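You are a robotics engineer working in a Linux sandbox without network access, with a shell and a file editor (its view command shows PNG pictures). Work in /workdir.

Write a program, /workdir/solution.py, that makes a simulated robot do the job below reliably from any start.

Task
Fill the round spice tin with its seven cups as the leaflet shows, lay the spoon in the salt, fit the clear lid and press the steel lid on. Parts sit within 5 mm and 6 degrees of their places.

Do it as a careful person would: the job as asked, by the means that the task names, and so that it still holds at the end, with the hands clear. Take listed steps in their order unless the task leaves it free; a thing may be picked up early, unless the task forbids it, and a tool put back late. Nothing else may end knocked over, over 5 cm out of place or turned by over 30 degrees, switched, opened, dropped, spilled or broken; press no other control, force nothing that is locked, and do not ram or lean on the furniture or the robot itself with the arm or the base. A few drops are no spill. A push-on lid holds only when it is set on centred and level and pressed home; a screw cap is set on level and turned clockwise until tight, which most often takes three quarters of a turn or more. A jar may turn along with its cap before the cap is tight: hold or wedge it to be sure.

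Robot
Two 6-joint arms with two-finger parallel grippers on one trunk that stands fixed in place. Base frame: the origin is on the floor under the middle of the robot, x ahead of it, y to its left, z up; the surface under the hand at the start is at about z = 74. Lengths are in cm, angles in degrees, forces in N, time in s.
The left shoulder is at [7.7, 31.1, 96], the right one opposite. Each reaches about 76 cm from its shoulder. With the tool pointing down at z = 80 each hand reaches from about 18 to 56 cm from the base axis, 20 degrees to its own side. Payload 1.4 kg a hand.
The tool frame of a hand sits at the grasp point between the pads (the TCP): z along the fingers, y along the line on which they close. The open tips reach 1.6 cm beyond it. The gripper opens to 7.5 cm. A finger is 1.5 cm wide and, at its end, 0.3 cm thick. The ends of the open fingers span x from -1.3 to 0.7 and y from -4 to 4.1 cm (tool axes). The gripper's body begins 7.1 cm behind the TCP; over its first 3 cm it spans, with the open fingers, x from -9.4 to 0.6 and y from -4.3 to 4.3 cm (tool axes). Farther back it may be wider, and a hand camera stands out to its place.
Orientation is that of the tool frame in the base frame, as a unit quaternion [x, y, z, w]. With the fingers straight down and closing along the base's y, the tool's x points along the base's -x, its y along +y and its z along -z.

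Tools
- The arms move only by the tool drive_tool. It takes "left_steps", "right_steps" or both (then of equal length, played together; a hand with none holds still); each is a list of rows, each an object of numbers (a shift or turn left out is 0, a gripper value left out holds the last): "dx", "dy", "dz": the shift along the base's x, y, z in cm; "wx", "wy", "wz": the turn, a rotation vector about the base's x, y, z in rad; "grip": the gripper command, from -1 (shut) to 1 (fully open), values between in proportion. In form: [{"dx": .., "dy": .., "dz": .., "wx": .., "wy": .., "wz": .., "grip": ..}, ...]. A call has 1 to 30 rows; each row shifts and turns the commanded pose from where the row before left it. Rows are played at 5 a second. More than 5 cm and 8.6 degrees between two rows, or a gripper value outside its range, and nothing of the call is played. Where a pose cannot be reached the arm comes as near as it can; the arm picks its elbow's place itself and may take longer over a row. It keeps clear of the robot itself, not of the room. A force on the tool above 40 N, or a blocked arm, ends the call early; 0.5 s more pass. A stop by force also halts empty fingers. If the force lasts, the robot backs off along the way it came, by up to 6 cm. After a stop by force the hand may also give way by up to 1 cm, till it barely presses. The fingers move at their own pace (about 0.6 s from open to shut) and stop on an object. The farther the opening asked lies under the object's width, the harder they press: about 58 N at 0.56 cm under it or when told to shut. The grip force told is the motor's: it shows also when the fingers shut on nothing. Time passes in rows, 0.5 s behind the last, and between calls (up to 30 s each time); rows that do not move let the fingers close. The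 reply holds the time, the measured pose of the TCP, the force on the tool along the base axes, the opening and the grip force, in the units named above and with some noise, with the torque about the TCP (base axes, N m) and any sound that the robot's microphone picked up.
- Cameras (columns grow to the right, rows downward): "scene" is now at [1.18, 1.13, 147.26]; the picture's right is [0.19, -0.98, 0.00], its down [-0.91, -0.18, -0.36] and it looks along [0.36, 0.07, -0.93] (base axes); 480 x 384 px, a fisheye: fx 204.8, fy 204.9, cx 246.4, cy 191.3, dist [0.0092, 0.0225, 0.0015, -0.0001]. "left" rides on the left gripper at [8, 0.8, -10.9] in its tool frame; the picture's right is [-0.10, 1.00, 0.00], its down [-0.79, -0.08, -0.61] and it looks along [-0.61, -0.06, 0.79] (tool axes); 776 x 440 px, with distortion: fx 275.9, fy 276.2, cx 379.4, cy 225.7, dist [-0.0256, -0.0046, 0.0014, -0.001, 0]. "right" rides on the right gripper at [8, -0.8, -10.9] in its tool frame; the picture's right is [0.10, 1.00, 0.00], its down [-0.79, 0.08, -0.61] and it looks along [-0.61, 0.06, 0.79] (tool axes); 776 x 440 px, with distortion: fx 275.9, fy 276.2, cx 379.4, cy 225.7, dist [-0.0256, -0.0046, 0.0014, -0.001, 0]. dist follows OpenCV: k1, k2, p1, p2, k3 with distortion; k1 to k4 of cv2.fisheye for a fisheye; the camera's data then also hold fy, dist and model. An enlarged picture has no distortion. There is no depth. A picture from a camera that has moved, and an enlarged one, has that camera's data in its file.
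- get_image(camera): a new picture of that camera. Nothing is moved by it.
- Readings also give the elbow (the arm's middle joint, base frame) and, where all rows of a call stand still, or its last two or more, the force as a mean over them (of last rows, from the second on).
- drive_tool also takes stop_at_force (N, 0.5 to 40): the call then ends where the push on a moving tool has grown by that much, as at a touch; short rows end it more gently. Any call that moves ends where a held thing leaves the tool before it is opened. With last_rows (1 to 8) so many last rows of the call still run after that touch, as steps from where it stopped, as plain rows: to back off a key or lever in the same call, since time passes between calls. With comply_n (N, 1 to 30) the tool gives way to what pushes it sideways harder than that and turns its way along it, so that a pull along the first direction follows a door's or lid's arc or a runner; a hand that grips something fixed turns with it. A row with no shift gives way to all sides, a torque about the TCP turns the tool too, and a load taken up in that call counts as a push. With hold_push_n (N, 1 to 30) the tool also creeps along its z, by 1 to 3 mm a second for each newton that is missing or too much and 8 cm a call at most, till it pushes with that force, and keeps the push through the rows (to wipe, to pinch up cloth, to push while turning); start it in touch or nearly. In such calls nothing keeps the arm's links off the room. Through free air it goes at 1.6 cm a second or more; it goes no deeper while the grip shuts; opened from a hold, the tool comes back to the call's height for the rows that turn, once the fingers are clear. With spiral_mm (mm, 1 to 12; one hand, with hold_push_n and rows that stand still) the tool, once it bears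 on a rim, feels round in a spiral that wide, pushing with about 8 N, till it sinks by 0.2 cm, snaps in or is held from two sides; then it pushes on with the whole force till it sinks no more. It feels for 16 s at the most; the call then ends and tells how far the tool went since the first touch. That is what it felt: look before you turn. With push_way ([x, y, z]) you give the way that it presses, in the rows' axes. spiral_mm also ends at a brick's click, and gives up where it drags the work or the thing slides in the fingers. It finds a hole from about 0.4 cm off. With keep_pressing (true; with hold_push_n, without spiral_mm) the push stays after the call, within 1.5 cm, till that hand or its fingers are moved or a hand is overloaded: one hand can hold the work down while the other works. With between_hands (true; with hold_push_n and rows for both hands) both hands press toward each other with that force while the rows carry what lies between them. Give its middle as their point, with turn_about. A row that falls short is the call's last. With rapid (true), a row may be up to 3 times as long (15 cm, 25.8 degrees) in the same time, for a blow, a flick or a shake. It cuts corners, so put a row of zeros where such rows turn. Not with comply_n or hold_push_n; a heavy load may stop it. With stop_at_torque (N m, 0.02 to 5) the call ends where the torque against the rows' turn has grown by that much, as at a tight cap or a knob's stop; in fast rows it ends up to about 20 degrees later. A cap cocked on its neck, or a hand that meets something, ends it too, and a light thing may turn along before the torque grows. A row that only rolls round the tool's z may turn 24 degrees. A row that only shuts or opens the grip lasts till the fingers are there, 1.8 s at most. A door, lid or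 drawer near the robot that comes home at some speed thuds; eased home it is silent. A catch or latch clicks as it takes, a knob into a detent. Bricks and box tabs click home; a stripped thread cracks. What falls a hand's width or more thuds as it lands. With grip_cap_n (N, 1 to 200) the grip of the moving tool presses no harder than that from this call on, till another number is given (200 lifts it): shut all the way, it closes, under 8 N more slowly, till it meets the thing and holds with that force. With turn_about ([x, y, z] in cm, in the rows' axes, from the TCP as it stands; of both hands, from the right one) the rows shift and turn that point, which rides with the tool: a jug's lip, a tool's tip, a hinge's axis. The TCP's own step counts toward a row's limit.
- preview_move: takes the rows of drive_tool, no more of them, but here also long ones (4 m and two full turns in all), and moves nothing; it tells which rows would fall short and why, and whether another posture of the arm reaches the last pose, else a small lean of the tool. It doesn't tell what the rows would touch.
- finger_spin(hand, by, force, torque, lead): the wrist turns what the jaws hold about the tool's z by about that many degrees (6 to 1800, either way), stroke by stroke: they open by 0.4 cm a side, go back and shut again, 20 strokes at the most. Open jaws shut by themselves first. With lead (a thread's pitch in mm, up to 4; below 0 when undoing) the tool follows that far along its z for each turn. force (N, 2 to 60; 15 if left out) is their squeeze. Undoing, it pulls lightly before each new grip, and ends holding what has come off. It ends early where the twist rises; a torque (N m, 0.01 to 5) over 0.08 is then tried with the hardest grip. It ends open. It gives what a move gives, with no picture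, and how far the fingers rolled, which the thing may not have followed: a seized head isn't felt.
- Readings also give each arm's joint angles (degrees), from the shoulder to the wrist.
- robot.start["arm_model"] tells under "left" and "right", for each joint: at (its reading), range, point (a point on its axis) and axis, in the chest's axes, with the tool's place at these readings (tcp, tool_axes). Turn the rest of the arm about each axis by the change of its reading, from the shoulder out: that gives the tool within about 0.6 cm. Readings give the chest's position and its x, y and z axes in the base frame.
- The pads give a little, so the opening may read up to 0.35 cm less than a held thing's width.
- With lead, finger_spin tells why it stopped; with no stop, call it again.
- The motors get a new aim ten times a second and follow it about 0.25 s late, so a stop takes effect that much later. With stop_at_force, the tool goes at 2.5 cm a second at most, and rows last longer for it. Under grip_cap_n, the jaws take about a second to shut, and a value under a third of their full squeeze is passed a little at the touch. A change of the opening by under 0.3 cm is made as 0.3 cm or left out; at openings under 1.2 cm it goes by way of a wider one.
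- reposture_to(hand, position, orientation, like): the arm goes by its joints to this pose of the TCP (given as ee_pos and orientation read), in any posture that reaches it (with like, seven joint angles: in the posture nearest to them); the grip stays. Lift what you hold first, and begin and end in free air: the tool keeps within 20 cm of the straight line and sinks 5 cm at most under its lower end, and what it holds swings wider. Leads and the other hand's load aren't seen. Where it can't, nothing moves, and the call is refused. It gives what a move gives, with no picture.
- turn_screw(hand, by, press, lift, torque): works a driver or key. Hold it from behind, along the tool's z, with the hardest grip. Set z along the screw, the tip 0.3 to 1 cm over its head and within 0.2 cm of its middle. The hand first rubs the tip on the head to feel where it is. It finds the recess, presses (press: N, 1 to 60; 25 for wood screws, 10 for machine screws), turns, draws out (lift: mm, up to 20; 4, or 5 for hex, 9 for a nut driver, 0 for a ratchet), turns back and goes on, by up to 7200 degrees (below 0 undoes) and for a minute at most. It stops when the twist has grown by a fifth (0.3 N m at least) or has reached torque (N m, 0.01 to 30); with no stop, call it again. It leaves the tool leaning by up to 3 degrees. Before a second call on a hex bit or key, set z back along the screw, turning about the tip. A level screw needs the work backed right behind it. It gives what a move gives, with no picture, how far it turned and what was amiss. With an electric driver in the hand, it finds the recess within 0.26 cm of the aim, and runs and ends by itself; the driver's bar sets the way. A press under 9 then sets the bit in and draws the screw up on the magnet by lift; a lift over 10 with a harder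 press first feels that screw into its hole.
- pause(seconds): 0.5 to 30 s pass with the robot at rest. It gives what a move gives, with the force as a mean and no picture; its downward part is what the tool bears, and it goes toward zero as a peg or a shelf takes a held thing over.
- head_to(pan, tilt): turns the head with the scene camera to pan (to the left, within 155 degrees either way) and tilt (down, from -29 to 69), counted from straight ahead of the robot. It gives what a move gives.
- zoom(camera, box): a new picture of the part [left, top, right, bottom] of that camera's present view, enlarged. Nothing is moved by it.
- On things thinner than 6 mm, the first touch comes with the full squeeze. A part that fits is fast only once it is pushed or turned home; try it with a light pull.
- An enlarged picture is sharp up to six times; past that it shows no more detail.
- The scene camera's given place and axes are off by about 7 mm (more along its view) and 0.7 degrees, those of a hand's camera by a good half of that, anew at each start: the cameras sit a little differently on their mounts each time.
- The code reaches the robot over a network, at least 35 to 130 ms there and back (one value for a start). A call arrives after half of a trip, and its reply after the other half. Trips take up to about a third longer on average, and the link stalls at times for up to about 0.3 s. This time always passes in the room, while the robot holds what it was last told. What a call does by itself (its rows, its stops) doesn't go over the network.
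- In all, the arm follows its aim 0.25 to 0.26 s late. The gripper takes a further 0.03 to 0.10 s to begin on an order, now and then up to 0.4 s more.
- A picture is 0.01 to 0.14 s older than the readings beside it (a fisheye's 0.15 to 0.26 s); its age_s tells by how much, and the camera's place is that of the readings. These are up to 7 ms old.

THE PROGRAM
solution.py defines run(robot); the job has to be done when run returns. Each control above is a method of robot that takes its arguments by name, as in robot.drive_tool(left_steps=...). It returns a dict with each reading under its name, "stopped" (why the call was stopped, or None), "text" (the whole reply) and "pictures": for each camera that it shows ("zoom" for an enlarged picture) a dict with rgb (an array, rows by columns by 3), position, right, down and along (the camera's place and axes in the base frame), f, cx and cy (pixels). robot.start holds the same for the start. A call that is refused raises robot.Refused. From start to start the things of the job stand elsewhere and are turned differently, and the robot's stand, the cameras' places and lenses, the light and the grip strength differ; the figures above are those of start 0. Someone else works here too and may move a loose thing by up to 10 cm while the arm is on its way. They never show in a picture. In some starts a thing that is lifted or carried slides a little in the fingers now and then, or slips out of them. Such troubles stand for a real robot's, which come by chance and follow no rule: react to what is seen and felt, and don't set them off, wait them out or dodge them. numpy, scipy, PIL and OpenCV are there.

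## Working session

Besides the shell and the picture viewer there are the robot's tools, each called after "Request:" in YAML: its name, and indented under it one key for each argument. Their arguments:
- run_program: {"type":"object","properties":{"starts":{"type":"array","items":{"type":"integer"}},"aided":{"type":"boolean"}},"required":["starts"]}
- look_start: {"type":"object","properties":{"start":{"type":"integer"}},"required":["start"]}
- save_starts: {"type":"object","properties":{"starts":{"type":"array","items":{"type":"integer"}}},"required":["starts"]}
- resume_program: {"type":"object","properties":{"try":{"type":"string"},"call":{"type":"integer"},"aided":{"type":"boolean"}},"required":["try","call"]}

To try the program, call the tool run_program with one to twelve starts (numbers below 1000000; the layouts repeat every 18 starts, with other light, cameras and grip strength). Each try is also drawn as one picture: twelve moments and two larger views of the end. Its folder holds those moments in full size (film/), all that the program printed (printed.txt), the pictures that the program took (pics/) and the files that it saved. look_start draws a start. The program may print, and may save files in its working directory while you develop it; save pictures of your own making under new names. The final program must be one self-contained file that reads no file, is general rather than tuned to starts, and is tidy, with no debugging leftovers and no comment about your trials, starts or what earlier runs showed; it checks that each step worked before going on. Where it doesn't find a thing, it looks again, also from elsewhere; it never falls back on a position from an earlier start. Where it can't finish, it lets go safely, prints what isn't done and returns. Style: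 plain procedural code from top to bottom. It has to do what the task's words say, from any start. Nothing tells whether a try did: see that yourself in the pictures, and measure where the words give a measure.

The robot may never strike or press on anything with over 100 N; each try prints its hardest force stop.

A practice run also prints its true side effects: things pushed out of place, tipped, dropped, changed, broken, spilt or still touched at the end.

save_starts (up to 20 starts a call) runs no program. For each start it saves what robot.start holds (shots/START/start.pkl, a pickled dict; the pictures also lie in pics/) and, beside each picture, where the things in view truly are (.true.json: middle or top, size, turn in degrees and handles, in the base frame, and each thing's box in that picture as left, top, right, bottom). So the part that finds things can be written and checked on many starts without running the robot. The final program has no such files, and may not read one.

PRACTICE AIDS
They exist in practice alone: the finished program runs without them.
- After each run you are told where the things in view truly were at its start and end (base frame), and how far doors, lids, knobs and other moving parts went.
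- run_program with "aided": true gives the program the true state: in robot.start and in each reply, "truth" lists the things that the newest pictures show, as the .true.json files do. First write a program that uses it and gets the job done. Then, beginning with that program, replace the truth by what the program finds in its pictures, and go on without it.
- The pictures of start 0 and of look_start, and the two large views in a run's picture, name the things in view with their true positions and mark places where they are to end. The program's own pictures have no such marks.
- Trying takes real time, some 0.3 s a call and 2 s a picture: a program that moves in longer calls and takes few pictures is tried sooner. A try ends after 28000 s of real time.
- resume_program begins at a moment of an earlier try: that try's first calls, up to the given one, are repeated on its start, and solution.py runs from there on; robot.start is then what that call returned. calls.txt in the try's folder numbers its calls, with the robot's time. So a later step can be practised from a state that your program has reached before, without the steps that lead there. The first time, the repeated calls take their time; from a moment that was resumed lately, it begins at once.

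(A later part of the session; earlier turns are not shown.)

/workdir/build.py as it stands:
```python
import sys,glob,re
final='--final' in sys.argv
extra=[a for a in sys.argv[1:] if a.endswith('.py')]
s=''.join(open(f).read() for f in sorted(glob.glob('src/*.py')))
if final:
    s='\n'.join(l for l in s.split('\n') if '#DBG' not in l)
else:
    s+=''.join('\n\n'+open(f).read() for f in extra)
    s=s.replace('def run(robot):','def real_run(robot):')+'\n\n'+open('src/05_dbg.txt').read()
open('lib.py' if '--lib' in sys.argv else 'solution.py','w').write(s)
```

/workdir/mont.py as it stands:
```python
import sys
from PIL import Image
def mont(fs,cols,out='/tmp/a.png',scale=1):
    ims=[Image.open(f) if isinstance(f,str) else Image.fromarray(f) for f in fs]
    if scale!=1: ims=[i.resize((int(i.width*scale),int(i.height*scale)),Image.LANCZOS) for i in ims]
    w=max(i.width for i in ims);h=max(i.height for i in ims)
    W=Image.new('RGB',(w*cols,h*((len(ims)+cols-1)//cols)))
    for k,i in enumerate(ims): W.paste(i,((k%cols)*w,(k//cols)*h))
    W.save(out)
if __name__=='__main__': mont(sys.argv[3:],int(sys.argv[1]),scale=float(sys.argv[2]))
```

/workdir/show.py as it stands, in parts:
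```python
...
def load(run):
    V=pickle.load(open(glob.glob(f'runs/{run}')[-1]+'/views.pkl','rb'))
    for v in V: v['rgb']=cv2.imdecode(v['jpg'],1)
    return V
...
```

Request:
run_program:
  starts: [90042,90044,90045,90046,90047,90048,90050,90051,90052,90053,90054,90073]

```text
start 90042: the program ran to its end; ended at 1966 s after 1016 calls; force stops 0; side effects: spice spoon on the floor; picture: runs/051_start90042/film.png
truly, at the start (base frame, cm): round spice tin middle [51.7, -24.2, 77.4], turned -88.0 degrees; salt cup middle [50.0, -2.5, 76.8], turned -90.0 degrees; turmeric cup middle [41.0, 6.5, 76.8], turned -90.0 degrees; chilli cup middle [68.3, 16.8, 76.0], turned -66.0 degrees; fennel cup middle [59.0, -2.5, 76.8], turned -90.0 degrees; mustard cup middle [58.5, 4.7, 76.8], turned -100.0 degrees; coriander cup middle [51.9, 12.9, 76.8], turned -103.0 degrees; cumin cup middle [68.9, 7.4, 76.0], turned 161.0 degrees; little spice spoon middle [44.4, -8.1, 74.7], turned -1.0 degrees; clear inner lid middle [50.5, -69.1, 75.5], turned 147.0 degrees; spice tin lid middle [56.0, -46.8, 76.1], turned 178.0 degrees; square beech board middle [50.0, 6.5, 74.4], turned -90.0 degrees; grey drying mat middle [52.6, -58.9, 74.2], turned -94.0 degrees
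truly, at the end (base frame, cm): round spice tin middle [51.7, -24.2, 77.4], turned -88.0 degrees; salt cup middle [51.7, -24.3, 76.3], turned -110.0 degrees; turmeric cup middle [57.5, -24.3, 76.3], turned -151.0 degrees; chilli cup middle [54.7, -19.3, 76.3], turned -51.0 degrees; fennel cup middle [48.9, -19.4, 76.3], turned -26.0 degrees; mustard cup middle [46.0, -24.2, 76.3], turned -146.0 degrees; coriander cup middle [48.8, -29.1, 76.3], turned -142.0 degrees; cumin cup middle [54.5, -29.3, 76.3], turned 20.0 degrees; little spice spoon middle [25.0, -68.4, 0.4], turned -152.0 degrees; clear inner lid middle [50.5, -69.1, 75.5], turned 147.0 degrees; spice tin lid middle [56.0, -46.8, 76.1], turned 178.0 degrees
Not done: the spoon in the salt, the clear lid fitted, the steel lid pressed on

start 90044: the program ran to its end; ended at 1039 s after 895 calls; force stops 0; side effects: none; picture: runs/051_start90044/film.png
truly, at the start (base frame, cm): round spice tin middle [42.0, -10.3, 77.4], turned -91.0 degrees; salt cup middle [40.0, 12.5, 76.8], turned -90.0 degrees; turmeric cup middle [28.5, 21.2, 76.8], turned 93.0 degrees; chilli cup middle [58.5, 21.7, 76.0], turned -122.0 degrees; fennel cup middle [49.0, 12.5, 76.8], turned -90.0 degrees; mustard cup middle [37.6, 22.9, 76.8], turned 61.0 degrees; coriander cup middle [46.5, 30.6, 76.8], turned -142.0 degrees; cumin cup middle [49.0, 21.5, 76.8], turned -90.0 degrees; little spice spoon middle [30.2, 11.2, 75.2], turned -76.0 degrees; clear inner lid middle [30.6, -53.3, 75.5], turned 88.0 degrees; spice tin lid middle [46.0, -32.2, 76.1], turned 92.0 degrees; square beech board middle [40.0, 21.5, 74.4], turned -90.0 degrees; grey drying mat middle [41.4, -40.9, 74.2], turned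 -88.0 degrees
truly, at the end (base frame, cm): round spice tin middle [42.0, -10.3, 77.4], turned -91.0 degrees; salt cup middle [42.0, -10.3, 76.3], turned -110.0 degrees; turmeric cup middle [47.8, -10.3, 76.3], turned 171.0 degrees; chilli cup middle [44.9, -5.3, 76.3], turned -79.0 degrees; fennel cup middle [39.2, -5.5, 76.3], turned -124.0 degrees; mustard cup middle [36.2, -10.5, 76.3], turned 74.0 degrees; coriander cup middle [39.1, -15.3, 76.3], turned 69.0 degrees; cumin cup middle [44.9, -15.3, 76.3], turned -140.0 degrees; little spice spoon middle [42.0, -10.3, 76.9], turned -90.0 degrees; clear inner lid middle [41.9, -10.3, 79.3], turned 78.0 degrees; spice tin lid middle [42.0, -10.3, 81.4], turned 32.0 degrees; grey drying mat middle [41.4, -40.9, 74.2], turned -88.0 degrees
Done.

start 90045: the program ran to its end; ended at 1510 s after 1151 calls; force stops 0; side effects: none; picture: runs/051_start90045/film.png
truly, at the start (base frame, cm): round spice tin middle [48.5, -7.0, 77.4], turned -90.0 degrees; salt cup middle [40.9, 6.8, 76.7], turned -108.0 degrees; turmeric cup middle [36.0, 21.5, 76.8], turned -90.0 degrees; chilli cup middle [54.2, 27.2, 76.8], turned -143.0 degrees; fennel cup middle [61.6, 14.0, 76.3], turned 88.0 degrees; mustard cup middle [33.2, 37.5, 76.4], turned -119.0 degrees; coriander cup middle [51.1, 37.5, 76.4], turned 55.0 degrees; cumin cup middle [64.9, 25.6, 76.0], turned -87.0 degrees; little spice spoon middle [31.0, 15.2, 74.9], turned 48.0 degrees; clear inner lid middle [40.9, -55.5, 75.5], turned -106.0 degrees; spice tin lid middle [43.2, -30.8, 76.1], turned -147.0 degrees; square beech board middle [45.0, 21.5, 74.4], turned -90.0 degrees; grey drying mat middle [44.9, -38.2, 74.2], turned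 -90.0 degrees
truly, at the end (base frame, cm): round spice tin middle [48.8, -7.1, 77.4], turned -89.0 degrees; salt cup middle [48.8, -7.1, 76.3], turned 148.0 degrees; turmeric cup middle [54.5, -6.9, 76.3], turned -161.0 degrees; chilli cup middle [51.6, -2.2, 76.3], turned -154.0 degrees; fennel cup middle [45.9, -2.3, 76.3], turned 129.0 degrees; mustard cup middle [43.1, -7.3, 76.3], turned 135.0 degrees; coriander cup middle [46.0, -12.1, 76.3], turned 5.0 degrees; cumin cup middle [51.6, -11.9, 76.3], turned -52.0 degrees; little spice spoon middle [48.8, -7.1, 76.9], turned -89.0 degrees; clear inner lid middle [48.8, -7.2, 79.3], turned -43.0 degrees; spice tin lid middle [48.8, -7.1, 81.4], turned -111.0 degrees; grey drying mat middle [44.9, -38.2, 74.2], turned -90.0 degrees
Done.

start 90046: the program ran to its end; ended at 1206 s after 916 calls; force stops 0; side effects: none; picture: runs/051_start90046/film.png
truly, at the start (base frame, cm): round spice tin middle [35.4, -14.4, 77.4], turned -83.0 degrees; salt cup middle [32.6, 1.7, 76.6], turned -6.0 degrees; turmeric cup middle [23.1, 15.4, 76.8], turned 154.0 degrees; chilli cup middle [44.0, 25.5, 76.8], turned -90.0 degrees; fennel cup middle [44.0, 7.5, 76.8], turned -90.0 degrees; mustard cup middle [25.4, 29.8, 76.8], turned -132.0 degrees; coriander cup middle [34.1, 23.0, 76.8], turned 94.0 degrees; cumin cup middle [44.0, 16.5, 76.8], turned -90.0 degrees; little spice spoon middle [20.1, 3.9, 75.0], turned 152.0 degrees; clear inner lid middle [28.7, -58.4, 75.5], turned 85.0 degrees; spice tin lid middle [41.6, -40.2, 76.1], turned 82.0 degrees; square beech board middle [35.0, 16.5, 74.4], turned -90.0 degrees; grey drying mat middle [35.7, -47.9, 74.2], turned -98.0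 degrees; spice tin leaflet middle [69.3, -15.4, 87.3], turned -96.0 degrees
truly, at the end (base frame, cm): round spice tin middle [35.5, -14.4, 77.4], turned -83.0 degrees; salt cup middle [35.5, -14.3, 76.3], turned -107.0 degrees; turmeric cup middle [41.4, -14.5, 76.3], turned 5.0 degrees; chilli cup middle [38.4, -9.4, 76.3], turned -106.0 degrees; fennel cup middle [32.7, -9.4, 76.3], turned -119.0 degrees; mustard cup middle [29.8, -14.6, 76.3], turned 129.0 degrees; coriander cup middle [32.7, -19.4, 76.3], turned 150.0 degrees; cumin cup middle [38.5, -19.5, 76.3], turned -144.0 degrees; little spice spoon middle [35.5, -14.4, 76.9], turned -89.0 degrees; spice tin lid middle [35.5, -14.4, 81.4], turned 92.0 degrees; grey drying mat middle [35.7, -47.9, 74.2], turned -98.0 degrees
Done.

start 90047: the program ran to its end; ended at 1092 s after 904 calls; force stops 0; side effects: none; picture: runs/051_start90047/film.png
truly, at the start (base frame, cm): round spice tin middle [42.2, -7.8, 77.4], turned -90.0 degrees; salt cup middle [45.1, 13.9, 76.8], turned 178.0 degrees; turmeric cup middle [30.4, 37.1, 76.5], turned 118.0 degrees; chilli cup middle [55.4, 28.9, 76.5], turned 22.0 degrees; fennel cup middle [59.2, 17.0, 76.0], turned -157.0 degrees; mustard cup middle [44.2, 38.4, 76.0], turned 91.0 degrees; coriander cup middle [31.3, 20.5, 76.8], turned -26.0 degrees; cumin cup middle [49.0, 21.5, 76.8], turned -90.0 degrees; little spice spoon middle [32.8, 11.5, 75.2], turned -128.0 degrees; clear inner lid middle [41.3, -52.6, 75.5], turned 168.0 degrees; spice tin lid middle [46.3, -30.5, 76.1], turned 93.0 degrees; square beech board middle [40.0, 21.5, 74.4], turned -90.0 degrees; grey drying mat middle [42.0, -39.3, 74.2], turned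 -87.0 degrees
truly, at the end (base frame, cm): round spice tin middle [42.2, -7.7, 77.4], turned -90.0 degrees; salt cup middle [42.2, -7.7, 76.3], turned 145.0 degrees; turmeric cup middle [48.0, -7.8, 76.3], turned 35.0 degrees; chilli cup middle [45.2, -2.9, 76.3], turned 61.0 degrees; fennel cup middle [39.3, -2.8, 76.3], turned 145.0 degrees; mustard cup middle [36.5, -7.7, 76.3], turned 85.0 degrees; coriander cup middle [39.5, -12.8, 76.3], turned -132.0 degrees; cumin cup middle [45.2, -12.8, 76.3], turned -150.0 degrees; little spice spoon middle [42.2, -7.8, 76.9], turned -90.0 degrees; clear inner lid middle [42.3, -7.8, 79.3], turned 97.0 degrees; spice tin lid middle [42.2, -7.7, 81.4], turned 35.0 degrees; grey drying mat middle [42.0, -39.3, 74.2], turned -87.0 degrees
Done.

start 90048: the program ran to its end; ended at 1040 s after 837 calls; force stops 0; side effects: none; picture: runs/051_start90048/film.png
truly, at the start (base frame, cm): round spice tin middle [37.9, -24.8, 77.4], turned -89.0 degrees; salt cup middle [35.0, -2.5, 76.8], turned -90.0 degrees; turmeric cup middle [27.9, 5.0, 76.8], turned 104.0 degrees; chilli cup middle [44.0, 15.5, 76.8], turned -90.0 degrees; fennel cup middle [44.0, -2.5, 76.8], turned -90.0 degrees; mustard cup middle [27.4, 16.0, 76.8], turned -94.0 degrees; coriander cup middle [35.9, 22.4, 76.4], turned -13.0 degrees; cumin cup middle [48.7, 7.0, 76.8], turned -34.0 degrees; little spice spoon middle [21.7, -8.1, 74.5], turned 162.0 degrees; clear inner lid middle [36.4, -68.9, 75.5], turned -113.0 degrees; spice tin lid middle [42.0, -46.5, 76.1], turned 90.0 degrees; grey drying mat middle [37.2, -55.0, 74.2], turned -90.0 degrees; spice tin leaflet middle [69.3, -25.3, 87.3], turned -83.0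 degrees; square beech board middle [35.0, 6.5, 74.4], turned -90.0 degrees
truly, at the end (base frame, cm): round spice tin middle [37.9, -24.8, 77.4], turned -89.0 degrees; salt cup middle [38.1, -24.8, 76.3], turned -126.0 degrees; turmeric cup middle [43.8, -24.8, 76.3], turned 20.0 degrees; chilli cup middle [41.0, -19.8, 76.3], turned -89.0 degrees; fennel cup middle [35.3, -20.0, 76.3], turned -140.0 degrees; mustard cup middle [32.3, -24.7, 76.3], turned -154.0 degrees; coriander cup middle [35.1, -29.7, 76.3], turned -100.0 degrees; cumin cup middle [40.8, -29.8, 76.3], turned -148.0 degrees; little spice spoon middle [38.2, -24.9, 76.9], turned -90.0 degrees; spice tin lid middle [37.9, -24.8, 81.4], turned 125.0 degrees; grey drying mat middle [37.2, -55.0, 74.2], turned -90.0 degrees
Done.

start 90050: the program ran to its end; ended at 1299 s after 1020 calls; force stops 0; side effects: none; picture: runs/051_start90050/film.png
truly, at the start (base frame, cm): round spice tin middle [48.5, -12.0, 77.4], turned -90.0 degrees; salt cup middle [45.0, 7.5, 76.8], turned -90.0 degrees; turmeric cup middle [44.0, 14.9, 76.8], turned -15.0 degrees; chilli cup middle [64.4, 12.3, 76.0], turned 76.0 degrees; fennel cup middle [54.0, 7.5, 76.8], turned -90.0 degrees; mustard cup middle [38.4, 31.3, 76.7], turned 94.0 degrees; coriander cup middle [48.0, 27.4, 76.8], turned -22.0 degrees; cumin cup middle [61.2, 26.1, 76.4], turned -12.0 degrees; little spice spoon middle [34.7, 0.2, 74.4], turned -91.0 degrees; clear inner lid middle [38.6, -61.5, 75.5], turned -74.0 degrees; spice tin lid middle [36.8, -36.4, 76.1], turned 37.0 degrees; square beech board middle [45.0, 16.5, 74.4], turned -90.0 degrees; grey drying mat middle [46.9, -44.1, 74.2], turned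 -90.0 degrees
truly, at the end (base frame, cm): round spice tin middle [48.5, -12.0, 77.4], turned -90.0 degrees; salt cup middle [48.7, -12.0, 76.3], turned -120.0 degrees; turmeric cup middle [54.4, -12.1, 76.3], turned -81.0 degrees; fennel cup middle [45.8, -7.0, 76.3], turned -20.0 degrees; mustard cup middle [42.8, -12.0, 76.3], turned -5.0 degrees; coriander cup middle [45.8, -17.0, 76.3], turned 7.0 degrees; little spice spoon middle [48.7, -12.0, 76.9], turned -89.0 degrees; spice tin lid middle [48.5, -12.0, 81.4], turned 72.0 degrees; grey drying mat middle [46.9, -44.1, 74.2], turned -90.0 degrees
A move was cut short: stopped in row 3 (right hand): the held thing left the tool; the commanded pose is now the measured one
A move was cut short: stopped in row 3 (left hand): the held thing left the tool; the commanded pose is now the measured one
A move was cut short: stopped in row 25 (left hand): the held thing left the tool; the commanded pose is now the measured one
Done.

start 90051: the program ran to its end; ended at 1473 s after 1139 calls; force stops 0; side effects: none; picture: runs/051_start90051/film.png
truly, at the start (base frame, cm): round spice tin middle [50.5, -8.3, 77.4], turned -94.0 degrees; salt cup middle [46.1, 10.5, 76.8], turned 111.0 degrees; turmeric cup middle [44.2, 24.3, 76.8], turned -60.0 degrees; chilli cup middle [59.0, 30.5, 76.8], turned -90.0 degrees; fennel cup middle [59.0, 12.5, 76.8], turned -90.0 degrees; mustard cup middle [38.3, 33.8, 76.8], turned 51.0 degrees; coriander cup middle [50.6, 34.2, 76.8], turned 77.0 degrees; cumin cup middle [67.2, 21.3, 76.0], turned 179.0 degrees; little spice spoon middle [35.6, 11.6, 74.8], turned -64.0 degrees; clear inner lid middle [50.3, -55.6, 75.5], turned -148.0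 degrees; spice tin lid middle [56.3, -30.8, 76.1], turned 88.0 degrees; grey drying mat middle [51.2, -39.2, 74.2], turned -92.0 degrees
truly, at the end (base frame, cm): round spice tin middle [50.5, -8.2, 77.4], turned -94.0 degrees; salt cup middle [50.5, -8.2, 76.3], turned 92.0 degrees; turmeric cup middle [56.5, -8.0, 76.3], turned -79.0 degrees; chilli cup middle [53.3, -3.3, 76.3], turned -120.0 degrees; mustard cup middle [44.8, -8.3, 76.3], turned 42.0 degrees; coriander cup middle [47.8, -13.3, 76.3], turned 106.0 degrees; little spice spoon middle [50.5, -8.3, 76.9], turned -90.0 degrees; clear inner lid middle [50.7, -8.3, 79.3], turned -89.0 degrees; spice tin lid middle [50.5, -8.2, 81.4], turned 113.0 degrees; grey drying mat middle [51.2, -39.2, 74.2], turned -92.0 degrees
Done.

start 90052: the program ran to its end; ended at 736 s after 624 calls; force stops 0; side effects: none; picture: runs/051_start90052/film.png
truly, at the start (base frame, cm): round spice tin middle [43.5, -2.0, 77.4], turned -90.0 degrees; salt cup middle [40.0, 17.5, 76.8], turned -90.0 degrees; turmeric cup middle [31.0, 26.5, 76.8], turned -90.0 degrees; chilli cup middle [58.2, 33.4, 76.0], turned -98.0 degrees; fennel cup middle [49.0, 17.5, 76.8], turned -90.0 degrees; mustard cup middle [52.0, 42.1, 76.5], turned 122.0 degrees; coriander cup middle [41.5, 25.6, 76.8], turned 87.0 degrees; cumin cup middle [56.7, 24.4, 76.0], turned -158.0 degrees; little spice spoon middle [34.1, 14.2, 75.2], turned 76.0 degrees; clear inner lid middle [34.2, -47.6, 75.5], turned 66.0 degrees; spice tin lid middle [44.5, -24.3, 76.1], turned 88.0 degrees; square beech board middle [40.0, 26.5, 74.4], turned -90.0 degrees; grey drying mat middle [39.4, -32.6, 74.2], turned -92.0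 degrees
truly, at the end (base frame, cm): round spice tin middle [43.5, -2.0, 77.4], turned -90.0 degrees; salt cup middle [43.5, -2.1, 76.3], turned -105.0 degrees; turmeric cup middle [49.3, -1.9, 76.3], turned -165.0 degrees; chilli cup middle [46.4, 3.2, 76.3], turned -59.0 degrees; fennel cup middle [40.6, 2.9, 76.3], turned -134.0 degrees; mustard cup middle [43.1, 49.9, 76.0], turned -11.0 degrees; coriander cup middle [40.7, -7.1, 76.3], turned -28.0 degrees; cumin cup middle [46.5, -7.0, 76.3], turned 136.0 degrees; little spice spoon middle [34.1, 14.2, 75.2], turned 76.0 degrees; clear inner lid middle [34.2, -47.6, 75.5], turned 66.0 degrees; spice tin lid middle [44.5, -24.3, 76.1], turned 88.0 degrees; grey drying mat middle [39.4, -32.6, 74.2], turned -92.0 degrees; square beech board middle [40.0, 26.5, 74.4], turned -90.0 degrees
A move was cut short: stopped in row 5 (left hand): the held thing left the tool; the commanded pose is now the measured one
Not done: the cups in the tin, the spoon in the salt, the clear lid fitted, the steel lid pressed on

start 90053: the program ran to its end; ended at 1190 s after 906 calls; force stops 0; side effects: none; picture: runs/051_start90053/film.png
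truly, at the start (base frame, cm): round spice tin middle [48.5, -17.0, 77.4], turned -90.0 degrees; salt cup middle [45.1, 5.3, 76.8], turned -92.0 degrees; turmeric cup middle [36.0, 19.9, 76.8], turned -125.0 degrees; chilli cup middle [62.3, 12.6, 76.0], turned -126.0 degrees; fennel cup middle [54.1, 5.1, 76.8], turned -92.0 degrees; mustard cup middle [38.8, 28.2, 76.8], turned -53.0 degrees; coriander cup middle [46.2, 15.5, 76.8], turned -70.0 degrees; cumin cup middle [54.3, 14.1, 76.8], turned -92.0 degrees; little spice spoon middle [31.3, 2.4, 75.2], turned -124.0 degrees; clear inner lid middle [43.5, -64.2, 75.5], turned 134.0 degrees; spice tin lid middle [46.0, -37.8, 76.1], turned 175.0 degrees; square beech board middle [45.3, 14.3, 74.4], turned -92.0 degrees; grey drying mat middle [47.7, -46.8, 74.2], turned -88.0 degrees
truly, at the end (base frame, cm): round spice tin middle [48.5, -17.0, 77.4], turned -90.0 degrees; salt cup middle [48.5, -17.1, 76.3], turned -116.0 degrees; turmeric cup middle [54.2, -16.9, 76.3], turned 166.0 degrees; fennel cup middle [45.6, -12.2, 76.3], turned -27.0 degrees; mustard cup middle [42.8, -17.2, 76.3], turned -134.0 degrees; coriander cup middle [45.7, -21.9, 76.3], turned -79.0 degrees; cumin cup middle [51.4, -22.0, 76.3], turned 69.0 degrees; little spice spoon middle [48.6, -17.2, 76.9], turned -90.0 degrees; spice tin lid middle [48.5, -17.0, 81.4], turned -160.0 degrees; grey drying mat middle [47.7, -46.8, 74.2], turned -88.0 degrees
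Done.

start 90054: the program ran to its end; ended at 1188 s after 928 calls; force stops 0; side effects: none; picture: runs/051_start90054/film.png
truly, at the start (base frame, cm): round spice tin middle [43.5, -12.0, 77.4], turned -90.0 degrees; salt cup middle [27.2, 22.9, 76.8], turned -97.0 degrees; turmeric cup middle [37.8, 16.3, 76.8], turned 177.0 degrees; chilli cup middle [59.4, 26.2, 76.0], turned -12.0 degrees; fennel cup middle [49.0, 7.5, 76.8], turned -90.0 degrees; mustard cup middle [27.6, 31.8, 76.5], turned 11.0 degrees; coriander cup middle [49.8, 27.8, 76.8], turned -106.0 degrees; cumin cup middle [51.0, 17.7, 76.8], turned 158.0 degrees; little spice spoon middle [27.7, 3.9, 75.2], turned 149.0 degrees; clear inner lid middle [34.7, -56.6, 75.5], turned 24.0 degrees; spice tin lid middle [46.3, -33.1, 76.1], turned 89.0 degrees; square beech board middle [40.0, 16.5, 74.4], turned -90.0 degrees; grey drying mat middle [41.5, -41.5, 74.2], turned -91.0 degrees; spice tin leaflet middle [72.5, -15.3, 87.3], turned -88.0 degrees
truly, at the end (base frame, cm): round spice tin middle [43.5, -12.0, 77.4], turned -90.0 degrees; salt cup middle [43.6, -12.1, 76.3], turned -52.0 degrees; turmeric cup middle [49.4, -12.0, 76.3], turned 106.0 degrees; fennel cup middle [40.9, -6.9, 76.3], turned -15.0 degrees; mustard cup middle [37.9, -12.0, 76.3], turned -64.0 degrees; cumin cup middle [46.5, -17.0, 76.3], turned -66.0 degrees; little spice spoon middle [43.6, -12.1, 76.9], turned -90.0 degrees; spice tin lid middle [43.5, -12.0, 81.4], turned 44.0 degrees; grey drying mat middle [41.5, -41.5, 74.2], turned -91.0 degrees
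Done.

start 90073: the program ran to its end; ended at 1351 s after 1093 calls; force stops 0; side effects: none; picture: runs/051_start90073/film.png
truly, at the start (base frame, cm): round spice tin middle [49.1, -12.8, 77.4], turned -84.0 degrees; salt cup middle [34.3, 18.3, 76.5], turned -48.0 degrees; turmeric cup middle [47.7, 31.9, 76.5], turned 2.0 degrees; chilli cup middle [66.3, 16.6, 76.4], turned -93.0 degrees; fennel cup middle [59.0, 7.5, 76.8], turned -90.0 degrees; mustard cup middle [57.6, 28.3, 76.8], turned -31.0 degrees; coriander cup middle [50.7, 19.7, 76.8], turned 88.0 degrees; cumin cup middle [59.0, 16.5, 76.8], turned -90.0 degrees; little spice spoon middle [40.2, 5.7, 75.2], turned -105.0 degrees; clear inner lid middle [47.0, -58.9, 75.5], turned -140.0 degrees; spice tin lid middle [53.7, -33.9, 76.1], turned -179.0 degrees; square beech board middle [50.0, 16.5, 74.4], turned -90.0 degrees; grey drying mat middle [52.9, -44.2, 74.2], turned -92.0 degrees
truly, at the end (base frame, cm): round spice tin middle [49.1, -12.8, 77.4], turned -84.0 degrees; salt cup middle [49.1, -12.8, 76.3], turned -88.0 degrees; turmeric cup middle [55.0, -12.8, 76.3], turned -60.0 degrees; fennel cup middle [46.3, -7.9, 76.3], turned -156.0 degrees; coriander cup middle [46.2, -17.8, 76.3], turned 132.0 degrees; cumin cup middle [52.0, -17.7, 76.3], turned 158.0 degrees; little spice spoon middle [49.1, -12.8, 76.9], turned -86.0 degrees; spice tin lid middle [49.1, -12.8, 81.4], turned -149.0 degrees
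Done.
```

View /workdir/runs/051_start90042/film.png

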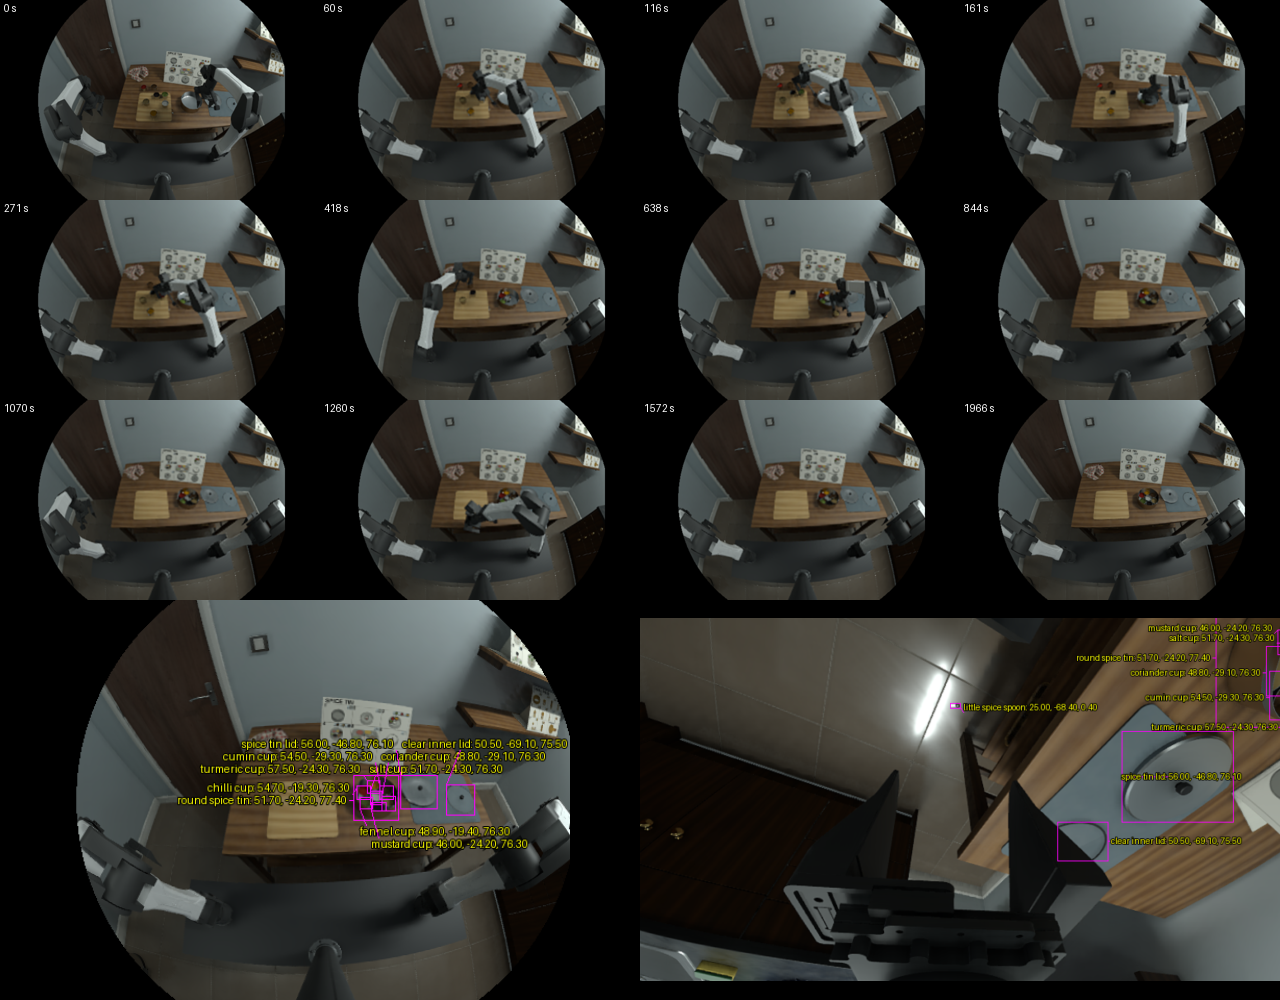

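```bash
cd /workdir && ls runs/051_start90042 runs/051_start90042/film; ls runs/051_start90042/pics | wc -l;  ls runs/051_start90042/pics | tail -5; python3 build.py
```

```text
runs/051_start90042:
calls.txt
film
film.png
pics
printed.txt
solution.py

runs/051_start90042/film:
00_0s.png
01_60s.png
02_116s.png
03_161s.png
04_271s.png
05_418s.png
06_638s.png
07_844s.png
08_1070s.png
09_1260s.png
10_1572s.png
11_1966s.png
714
985_zoom.png
991_zoom.json
991_zoom.png
997_zoom.json
997_zoom.png
```

Request:
run_program:
  starts: [90042,90052]

```text
start 90042: the program ran to its end; ended at 1317 s after 986 calls; force stops 0; side effects: none; picture: runs/052_start90042/film.png
truly, at the start (base frame, cm): round spice tin middle [51.7, -24.2, 77.4], turned -88.0 degrees; salt cup middle [50.0, -2.5, 76.8], turned -90.0 degrees; turmeric cup middle [41.0, 6.5, 76.8], turned -90.0 degrees; chilli cup middle [68.3, 16.8, 76.0], turned -66.0 degrees; fennel cup middle [59.0, -2.5, 76.8], turned -90.0 degrees; mustard cup middle [58.5, 4.7, 76.8], turned -100.0 degrees; coriander cup middle [51.9, 12.9, 76.8], turned -103.0 degrees; cumin cup middle [68.9, 7.4, 76.0], turned 161.0 degrees; little spice spoon middle [44.4, -8.1, 74.7], turned -1.0 degrees; clear inner lid middle [50.5, -69.1, 75.5], turned 147.0 degrees; spice tin lid middle [56.0, -46.8, 76.1], turned 178.0 degrees; square beech board middle [50.0, 6.5, 74.4], turned -90.0 degrees; grey drying mat middle [52.6, -58.9, 74.2], turned -94.0 degrees
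truly, at the end (base frame, cm): round spice tin middle [51.7, -24.2, 77.4], turned -88.0 degrees; salt cup middle [51.8, -24.1, 76.3], turned -123.0 degrees; turmeric cup middle [57.5, -24.4, 76.3], turned -146.0 degrees; fennel cup middle [48.9, -19.2, 76.3], turned -25.0 degrees; mustard cup middle [46.0, -24.2, 76.3], turned -146.0 degrees; coriander cup middle [48.8, -29.1, 76.3], turned -147.0 degrees; little spice spoon middle [51.8, -24.2, 76.9], turned -90.0 degrees; spice tin lid middle [51.7, -24.2, 81.4], turned -151.0 degrees
Done.

start 90052: the program ran to its end; ended at 1086 s after 905 calls; force stops 0; side effects: none; picture: runs/052_start90052/film.png
truly, at the start (base frame, cm): round spice tin middle [43.5, -2.0, 77.4], turned -90.0 degrees; salt cup middle [40.0, 17.5, 76.8], turned -90.0 degrees; turmeric cup middle [31.0, 26.5, 76.8], turned -90.0 degrees; chilli cup middle [58.2, 33.4, 76.0], turned -98.0 degrees; fennel cup middle [49.0, 17.5, 76.8], turned -90.0 degrees; mustard cup middle [52.0, 42.1, 76.5], turned 122.0 degrees; coriander cup middle [41.5, 25.6, 76.8], turned 87.0 degrees; cumin cup middle [56.7, 24.4, 76.0], turned -158.0 degrees; little spice spoon middle [34.1, 14.2, 75.2], turned 76.0 degrees; clear inner lid middle [34.2, -47.6, 75.5], turned 66.0 degrees; spice tin lid middle [44.5, -24.3, 76.1], turned 88.0 degrees; square beech board middle [40.0, 26.5, 74.4], turned -90.0 degrees; grey drying mat middle [39.4, -32.6, 74.2], turned -92.0 degrees
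truly, at the end (base frame, cm): round spice tin middle [43.5, -2.0, 77.4], turned -90.0 degrees; salt cup middle [43.5, -1.9, 76.3], turned -104.0 degrees; turmeric cup middle [49.3, -1.9, 76.3], turned -165.0 degrees; chilli cup middle [46.3, 3.0, 76.3], turned -54.0 degrees; fennel cup middle [40.6, 2.9, 76.3], turned -131.0 degrees; mustard cup middle [37.8, -2.1, 76.3], turned 106.0 degrees; coriander cup middle [40.7, -7.0, 76.3], turned -33.0 degrees; cumin cup middle [46.5, -7.0, 76.3], turned 136.0 degrees; little spice spoon middle [43.4, -1.9, 76.9], turned -88.0 degrees; clear inner lid middle [43.4, -2.0, 79.3], turned 148.0 degrees; spice tin lid middle [43.5, -2.0, 81.4], turned 143.0 degrees; grey drying mat middle [39.4, -32.6, 74.2], turned -92.0 degrees; square beech board middle [40.0, 26.5, 74.4], turned -90.0 degrees
Done.
```

```bash
cd /workdir && cat > seq.py <<'E'
import sys,json,glob,os,re
run,t0,t1=sys.argv[1],float(sys.argv[2]),float(sys.argv[3])
out=[];last=None
for l in open(f'runs/{run}/calls.txt'):
    n,t,_,name=l.split()[:4]
    if t0<=float(t)<=t1:
        if name=='zoom':
            f=glob.glob(f'runs/{run}/pics/{int(n):03d}_zoom.json')
            j=json.load(open(f[0])) if f else {}
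            p=j.get('position',[0,0,0])
            if p[2]>140: name='head'
            else: name='ZOOM(%.0f,%.0f,%.0f)'%tuple(p)
        if name==last and name=='head': continue
        out.append(f'{n}@{t}:{name.replace("drive_tool","d")}'); last=name
print(' '.join(out))
E
python3 seq.py 051_start90042 640 900; ls runs/051_start90042/pics | sed -n 1,4p; cat runs/051_start90042/pics/985_zoom.json | head -c 600
```

```text
488@640.9:d 489@641.9:d 490@642.0:ZOOM(0,0,0) 491@643.2:d 492@644.2:d 493@645.3:d 494@648.3:d 495@649.3:d 496@650.3:d 497@651.3:d 498@652.6:d 499@653.8:d 500@655.0:d 501@655.1:ZOOM(0,0,0) 502@658.5:d 503@658.6:ZOOM(0,0,0) 504@659.0:ZOOM(0,0,0) 505@660.6:d 506@662.0:d 507@662.1:ZOOM(0,0,0) 508@662.5:ZOOM(0,0,0) 509@663.8:d 510@665.0:d 511@665.1:ZOOM(0,0,0) 512@665.5:ZOOM(0,0,0) 513@666.7:d 514@667.7:d 515@667.8:ZOOM(0,0,0) 516@668.2:ZOOM(0,0,0) 517@669.4:d 518@669.5:head 520@671.2:d 521@672.5:d 522@673.5:d 523@673.6:head 524@674.9:d 525@675.0:ZOOM(0,0,0) 526@676.2:d 527@677.3:d 528@678.3:d 529@678.4:ZOOM(0,0,0) 530@679.6:d 531@680.7:d 532@681.7:d 533@682.7:d 534@682.8:ZOOM(0,0,0) 535@684.1:d 536@684.2:ZOOM(0,0,0) 537@685.5:d 538@686.5:d 539@686.7:ZOOM(0,0,0) 540@688.7:d 541@689.8:d 542@690.8:d 543@691.8:d 544@693.0:d 545@694.2:d 546@695.5:d 547@696.7:d 548@702.9:d 549@704.9:d 550@705.0:ZOOM(0,0,0) 551@705.1:ZOOM(0,0,0) 552@705.2:ZOOM(45,-38,96) 553@705.3:ZOOM(45,-38,96) 554@705.5:ZOOM(0,0,0) 555@705.6:ZOOM(0,0,0) 556@705.7:ZOOM(45,-38,93) 557@705.8:ZOOM(45,-38,93) 558@717.6:d 559@720.0:d 560@720.1:ZOOM(45,-38,93) 561@720.5:ZOOM(45,-38,93) 562@722.4:d 563@723.6:d 564@724.8:d 565@726.0:d 566@726.2:ZOOM(0,0,0) 567@727.6:d 568@728.6:d 569@728.7:ZOOM(45,-38,90) 570@729.9:d 571@730.9:d 572@732.0:d 573@735.2:d 574@736.4:d 575@737.4:d 576@738.4:d 577@739.7:d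 578@740.9:d 579@742.1:d 580@742.2:ZOOM(45,-38,89) 581@748.4:d 582@752.2:d 583@754.6:d 584@755.8:d 585@757.0:d 586@758.2:d 587@759.5:d 588@760.7:d 589@761.9:d 590@763.1:d 591@769.8:d 592@775.6:d 593@777.2:d 594@777.3:ZOOM(0,0,0) 595@777.5:ZOOM(0,0,0) 596@777.6:head 602@788.3:d 603@789.1:d 604@789.2:ZOOM(0,0,0) 605@791.0:d 606@792.2:d 607@793.5:d 608@794.7:d 609@794.8:ZOOM(0,0,0) 610@796.2:d 611@797.2:d 612@797.3:ZOOM(0,0,0) 613@798.5:d 614@798.7:ZOOM(0,0,0) 615@799.8:d 616@800.9:d 617@801.9:d 618@805.1:d 619@806.1:d 620@807.1:d 621@808.2:d 622@809.4:d 623@810.6:d 624@811.9:d 625@812.0:ZOOM(0,0,0) 626@815.1:d 627@815.2:ZOOM(46,11,86) 628@815.6:ZOOM(0,0,0) 629@817.1:d 630@818.5:d 631@818.6:ZOOM(0,0,0) 632@819.1:ZOOM(0,0,0) 633@820.4:d 634@821.6:d 635@821.8:ZOOM(0,0,0) 636@822.2:ZOOM(0,0,0) 637@823.6:d 638@824.6:d 639@825.6:d 640@825.8:ZOOM(0,0,0) 641@827.1:d 642@828.1:d 643@828.2:head 644@830.3:d 645@831.3:d 646@832.4:d 647@833.4:d 648@834.6:d 649@835.8:d 650@837.0:d 651@843.6:d 652@844.5:d 653@846.1:d 654@846.2:ZOOM(0,0,0) 655@846.3:ZOOM(0,0,0) 656@846.4:ZOOM(0,0,0) 657@846.6:ZOOM(27,-28,90) 658@846.7:ZOOM(0,0,0) 659@846.8:ZOOM(0,0,0) 660@846.9:ZOOM(0,0,0) 661@847.1:ZOOM(27,-28,89) 662@850.1:ZOOM(0,0,0) 663@850.2:ZOOM(27,-27,89) 664@850.4:ZOOM(0,0,0) 665@850.5:ZOOM(0,0,0) 666@850.6:ZOOM(0,0,0) 667@850.8:ZOOM(0,0,0) 668@850.9:ZOOM(0,0,0) 669@851.0:ZOOM(0,0,0) 670@875.0:d 671@878.4:d 672@878.5:ZOOM(0,0,0) 673@879.1:ZOOM(0,0,0)
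000_left.json
000_left.png
000_right.json
000_right.png
{"position": [29.59, 16.99, 87.36], "right": [0.9879, -0.146, 0.0514], "down": [-0.1025, -0.3681, 0.9241], "along": [-0.116, -0.9183, -0.3786], "f": 508.2, "cx": 444.2, "cy": 427.1, "age_s": 0.08}
```

```bash
cd /workdir && cat > seq.py <<'E'
import sys,json,glob,os,re
def pics(run):
    F=sorted(glob.glob(f'runs/{run}/pics/*_zoom.json'),key=lambda f:int(os.path.basename(f).split('_')[0]))
    Z=[l.split() for l in open(f'runs/{run}/calls.txt') if l.split()[3]=='zoom']
    return F,Z
if __name__=='__main__':
    run,t0,t1=sys.argv[1],float(sys.argv[2]),float(sys.argv[3])
    F,Z=pics(run); print(len(F),len(Z))
    for f,z in zip(F,Z):
        p=json.load(open(f))['position']
        if t0<=float(z[1])<=t1 and p[2]<140: print(z[0],z[1],os.path.basename(f)[:-5],p)
E
python3 seq.py 051_start90042 700 900
```

```text
353 353
560 720.1 607_zoom [46.03, 11.08, 88.91]
561 720.5 608_zoom [46.03, 11.08, 88.91]
566 726.2 613_zoom [46.06, 11.23, 84.79]
569 728.7 616_zoom [46.0, 11.2, 82.97]
580 742.2 627_zoom [45.87, 11.3, 85.83]
604 789.2 652_zoom [26.74, -27.24, 94.15]
609 794.8 657_zoom [26.87, -27.5, 90.42]
612 797.3 661_zoom [26.79, -27.52, 88.59]
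614 798.7 663_zoom [26.79, -27.38, 88.66]
625 812.0 674_zoom [26.97, -27.34, 91.74]
627 815.2 676_zoom [39.22, -24.91, 96.71]
628 815.6 677_zoom [39.22, -24.91, 96.71]
631 818.6 680_zoom [35.03, -24.91, 94.63]
632 819.1 681_zoom [35.03, -24.91, 94.63]
635 821.8 684_zoom [35.17, -24.93, 91.9]
636 822.2 685_zoom [35.17, -24.93, 91.89]
640 825.8 689_zoom [35.14, -24.95, 89.03]
643 828.2 692_zoom [35.1, -24.94, 88.35]
672 878.5 722_zoom [31.8, -8.93, 87.19]
673 879.1 723_zoom [31.8, -8.93, 87.19]
```

```bash
cd /workdir && cat > pm.py <<'E'
import sys,cv2,numpy as np
from mont import mont
run,cols=sys.argv[1],int(sys.argv[2]); W=1560//cols; ims=[]
for n in sys.argv[3:]:
    im=cv2.imread(f'runs/{run}/pics/{int(n):03d}_zoom.png')[...,::-1]; im=(255*(im/255.)**0.7).astype(np.uint8)
    k=min(W/im.shape[1],W*.7/im.shape[0]); im=cv2.resize(im,None,fx=k,fy=k,interpolation=cv2.INTER_AREA)
    cv2.putText(im,n,(4,16),0,0.6,(255,255,0),2); ims.append(im)
mont(ims,cols)
E
python3 pm.py 051_start90042 4 607 613 616 627 652 657 661 663 674 677 681 685 680 684 689 692
```

```text
(no output)
```

View /tmp/a.png

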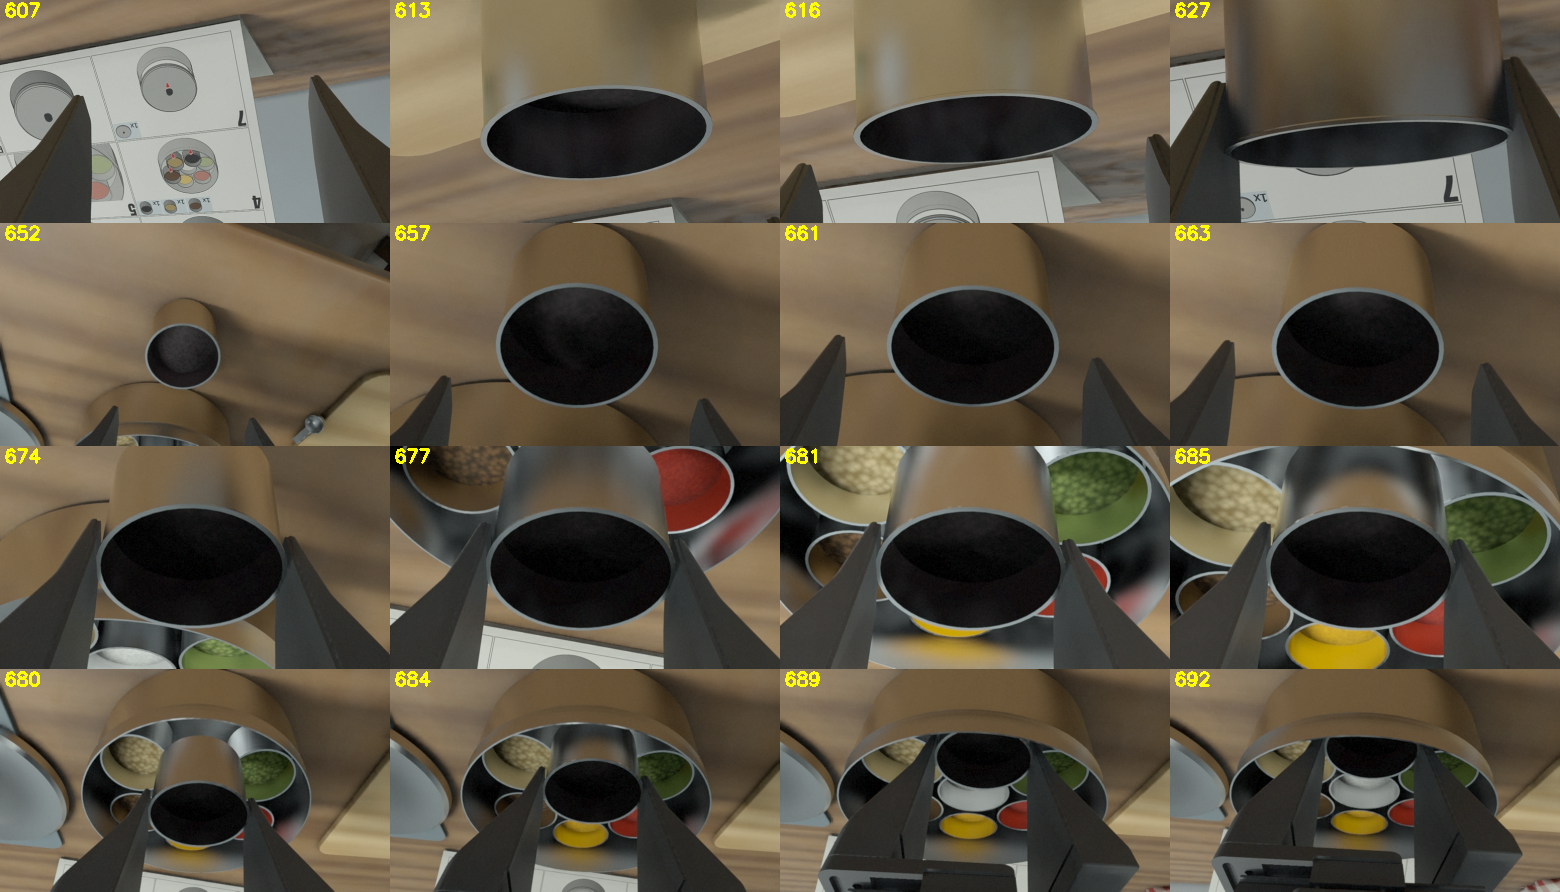

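```bash
cd /workdir && python3 seq.py 051_start90042 870 2000 | awk '{printf "%s@%s %s %s%s%s | ", $1,$2,$3,$4,$5,$6}' | sed 's/_zoom//g'; echo; awk '$2>=870 && $2<=1130 && $4!="zoom" {printf "%s@%s ", $1,$2}' runs/051_start90042/calls.txt
```

```text
353@353   | 672@878.5 722 [31.8,-8.93,87.19] | 673@879.1 723 [31.8,-8.93,87.19] | 679@920.7 730 [45.01,-19.69,89.64] | 685@927.8 736 [45.58,-20.58,86.12] | 689@931.1 740 [45.54,-20.48,83.68] | 691@932.4 742 [45.69,-20.36,83.94] | 705@951.4 756 [45.81,-20.21,87.29] | 706@951.7 757 [45.81,-20.21,87.29] | 731@1017.3 784 [29.65,17.72,87.08] | 737@1040.2 790 [28.05,-7.5,86.69] | 743@1063.0 796 [22.6,16.12,87.19] | 749@1085.7 803 [37.87,-4.09,86.55] | 763@1126.0 817 [30.65,19.73,87.21] | 769@1148.9 824 [27.91,-5.63,86.86] | 775@1171.8 830 [20.16,-2.3,87.21] | 781@1196.5 837 [35.09,-3.2,86.86] | 795@1237.3 851 [29.97,16.71,87.2] | 801@1260.1 858 [28.07,-8.65,86.66] | 807@1283.4 864 [39.26,12.06,87.11] | 813@1306.4 870 [20.99,-6.13,86.87] | 827@1346.6 885 [28.35,19.31,87.01] | 833@1369.4 891 [29.72,-5.93,86.81] | 839@1392.3 897 [37.97,15.94,87.0] | 845@1415.2 904 [22.5,-4.33,86.46] | 859@1455.0 918 [27.55,21.89,87.59] | 865@1477.7 924 [29.77,-3.34,86.97] | 871@1500.3 931 [37.5,18.58,87.49] | 877@1523.0 937 [22.67,-1.82,87.25] | 891@1561.9 951 [30.28,18.14,86.83] | 897@1584.6 958 [28.32,-7.03,86.7] | 903@1607.3 964 [39.54,13.38,86.96] | 909@1629.9 970 [21.3,-4.55,86.52] | 923@1667.6 985 [29.59,16.99,87.36] | 929@1690.4 991 [28.03,-8.29,87.18] | 935@1713.2 997 [38.82,12.33,87.58] | 941@1736.0 1003 [21.03,-5.81,87.26] | 955@1775.0 1018 [29.64,20.85,87.5] | 961@1798.6 1024 [27.72,-4.24,87.37] | 967@1821.3 1030 [22.4,19.43,87.58] | 973@1844.8 1036 [37.77,-0.84,87.09] | 987@1882.5 1051 [27.94,21.84,87.72] | 993@1905.1 1057 [29.91,-3.48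,87.02] | 999@1927.8 1063 [37.61,18.57,87.67] | 1005@1950.5 1069 [22.55,-1.88,87.14] | 
670@875.0 671@878.4 674@906.5 675@909.9 676@911.5 677@918.2 678@920.6 680@922.9 681@923.9 682@925.2 683@926.4 684@927.6 686@929.0 687@930.0 688@931.0 690@932.3 692@936.4 693@937.5 694@938.5 695@939.5 696@940.5 697@941.5 698@944.4 699@945.6 700@946.6 701@947.6 702@948.9 703@950.1 704@951.3 707@958.5 708@965.1 709@966.5 710@970.4 711@972.6 712@973.6 713@974.6 714@975.9 715@977.1 716@978.3 717@979.5 718@986.2 719@987.0 720@988.8 729@1013.6 730@1017.2 732@1024.0 733@1027.6 734@1029.2 735@1035.8 736@1040.1 738@1046.8 739@1051.1 740@1052.7 741@1059.3 742@1062.9 744@1069.7 745@1073.1 746@1074.7 747@1081.3 748@1085.6 750@1092.3 751@1096.6 752@1098.2 761@1122.4 762@1125.8 
```

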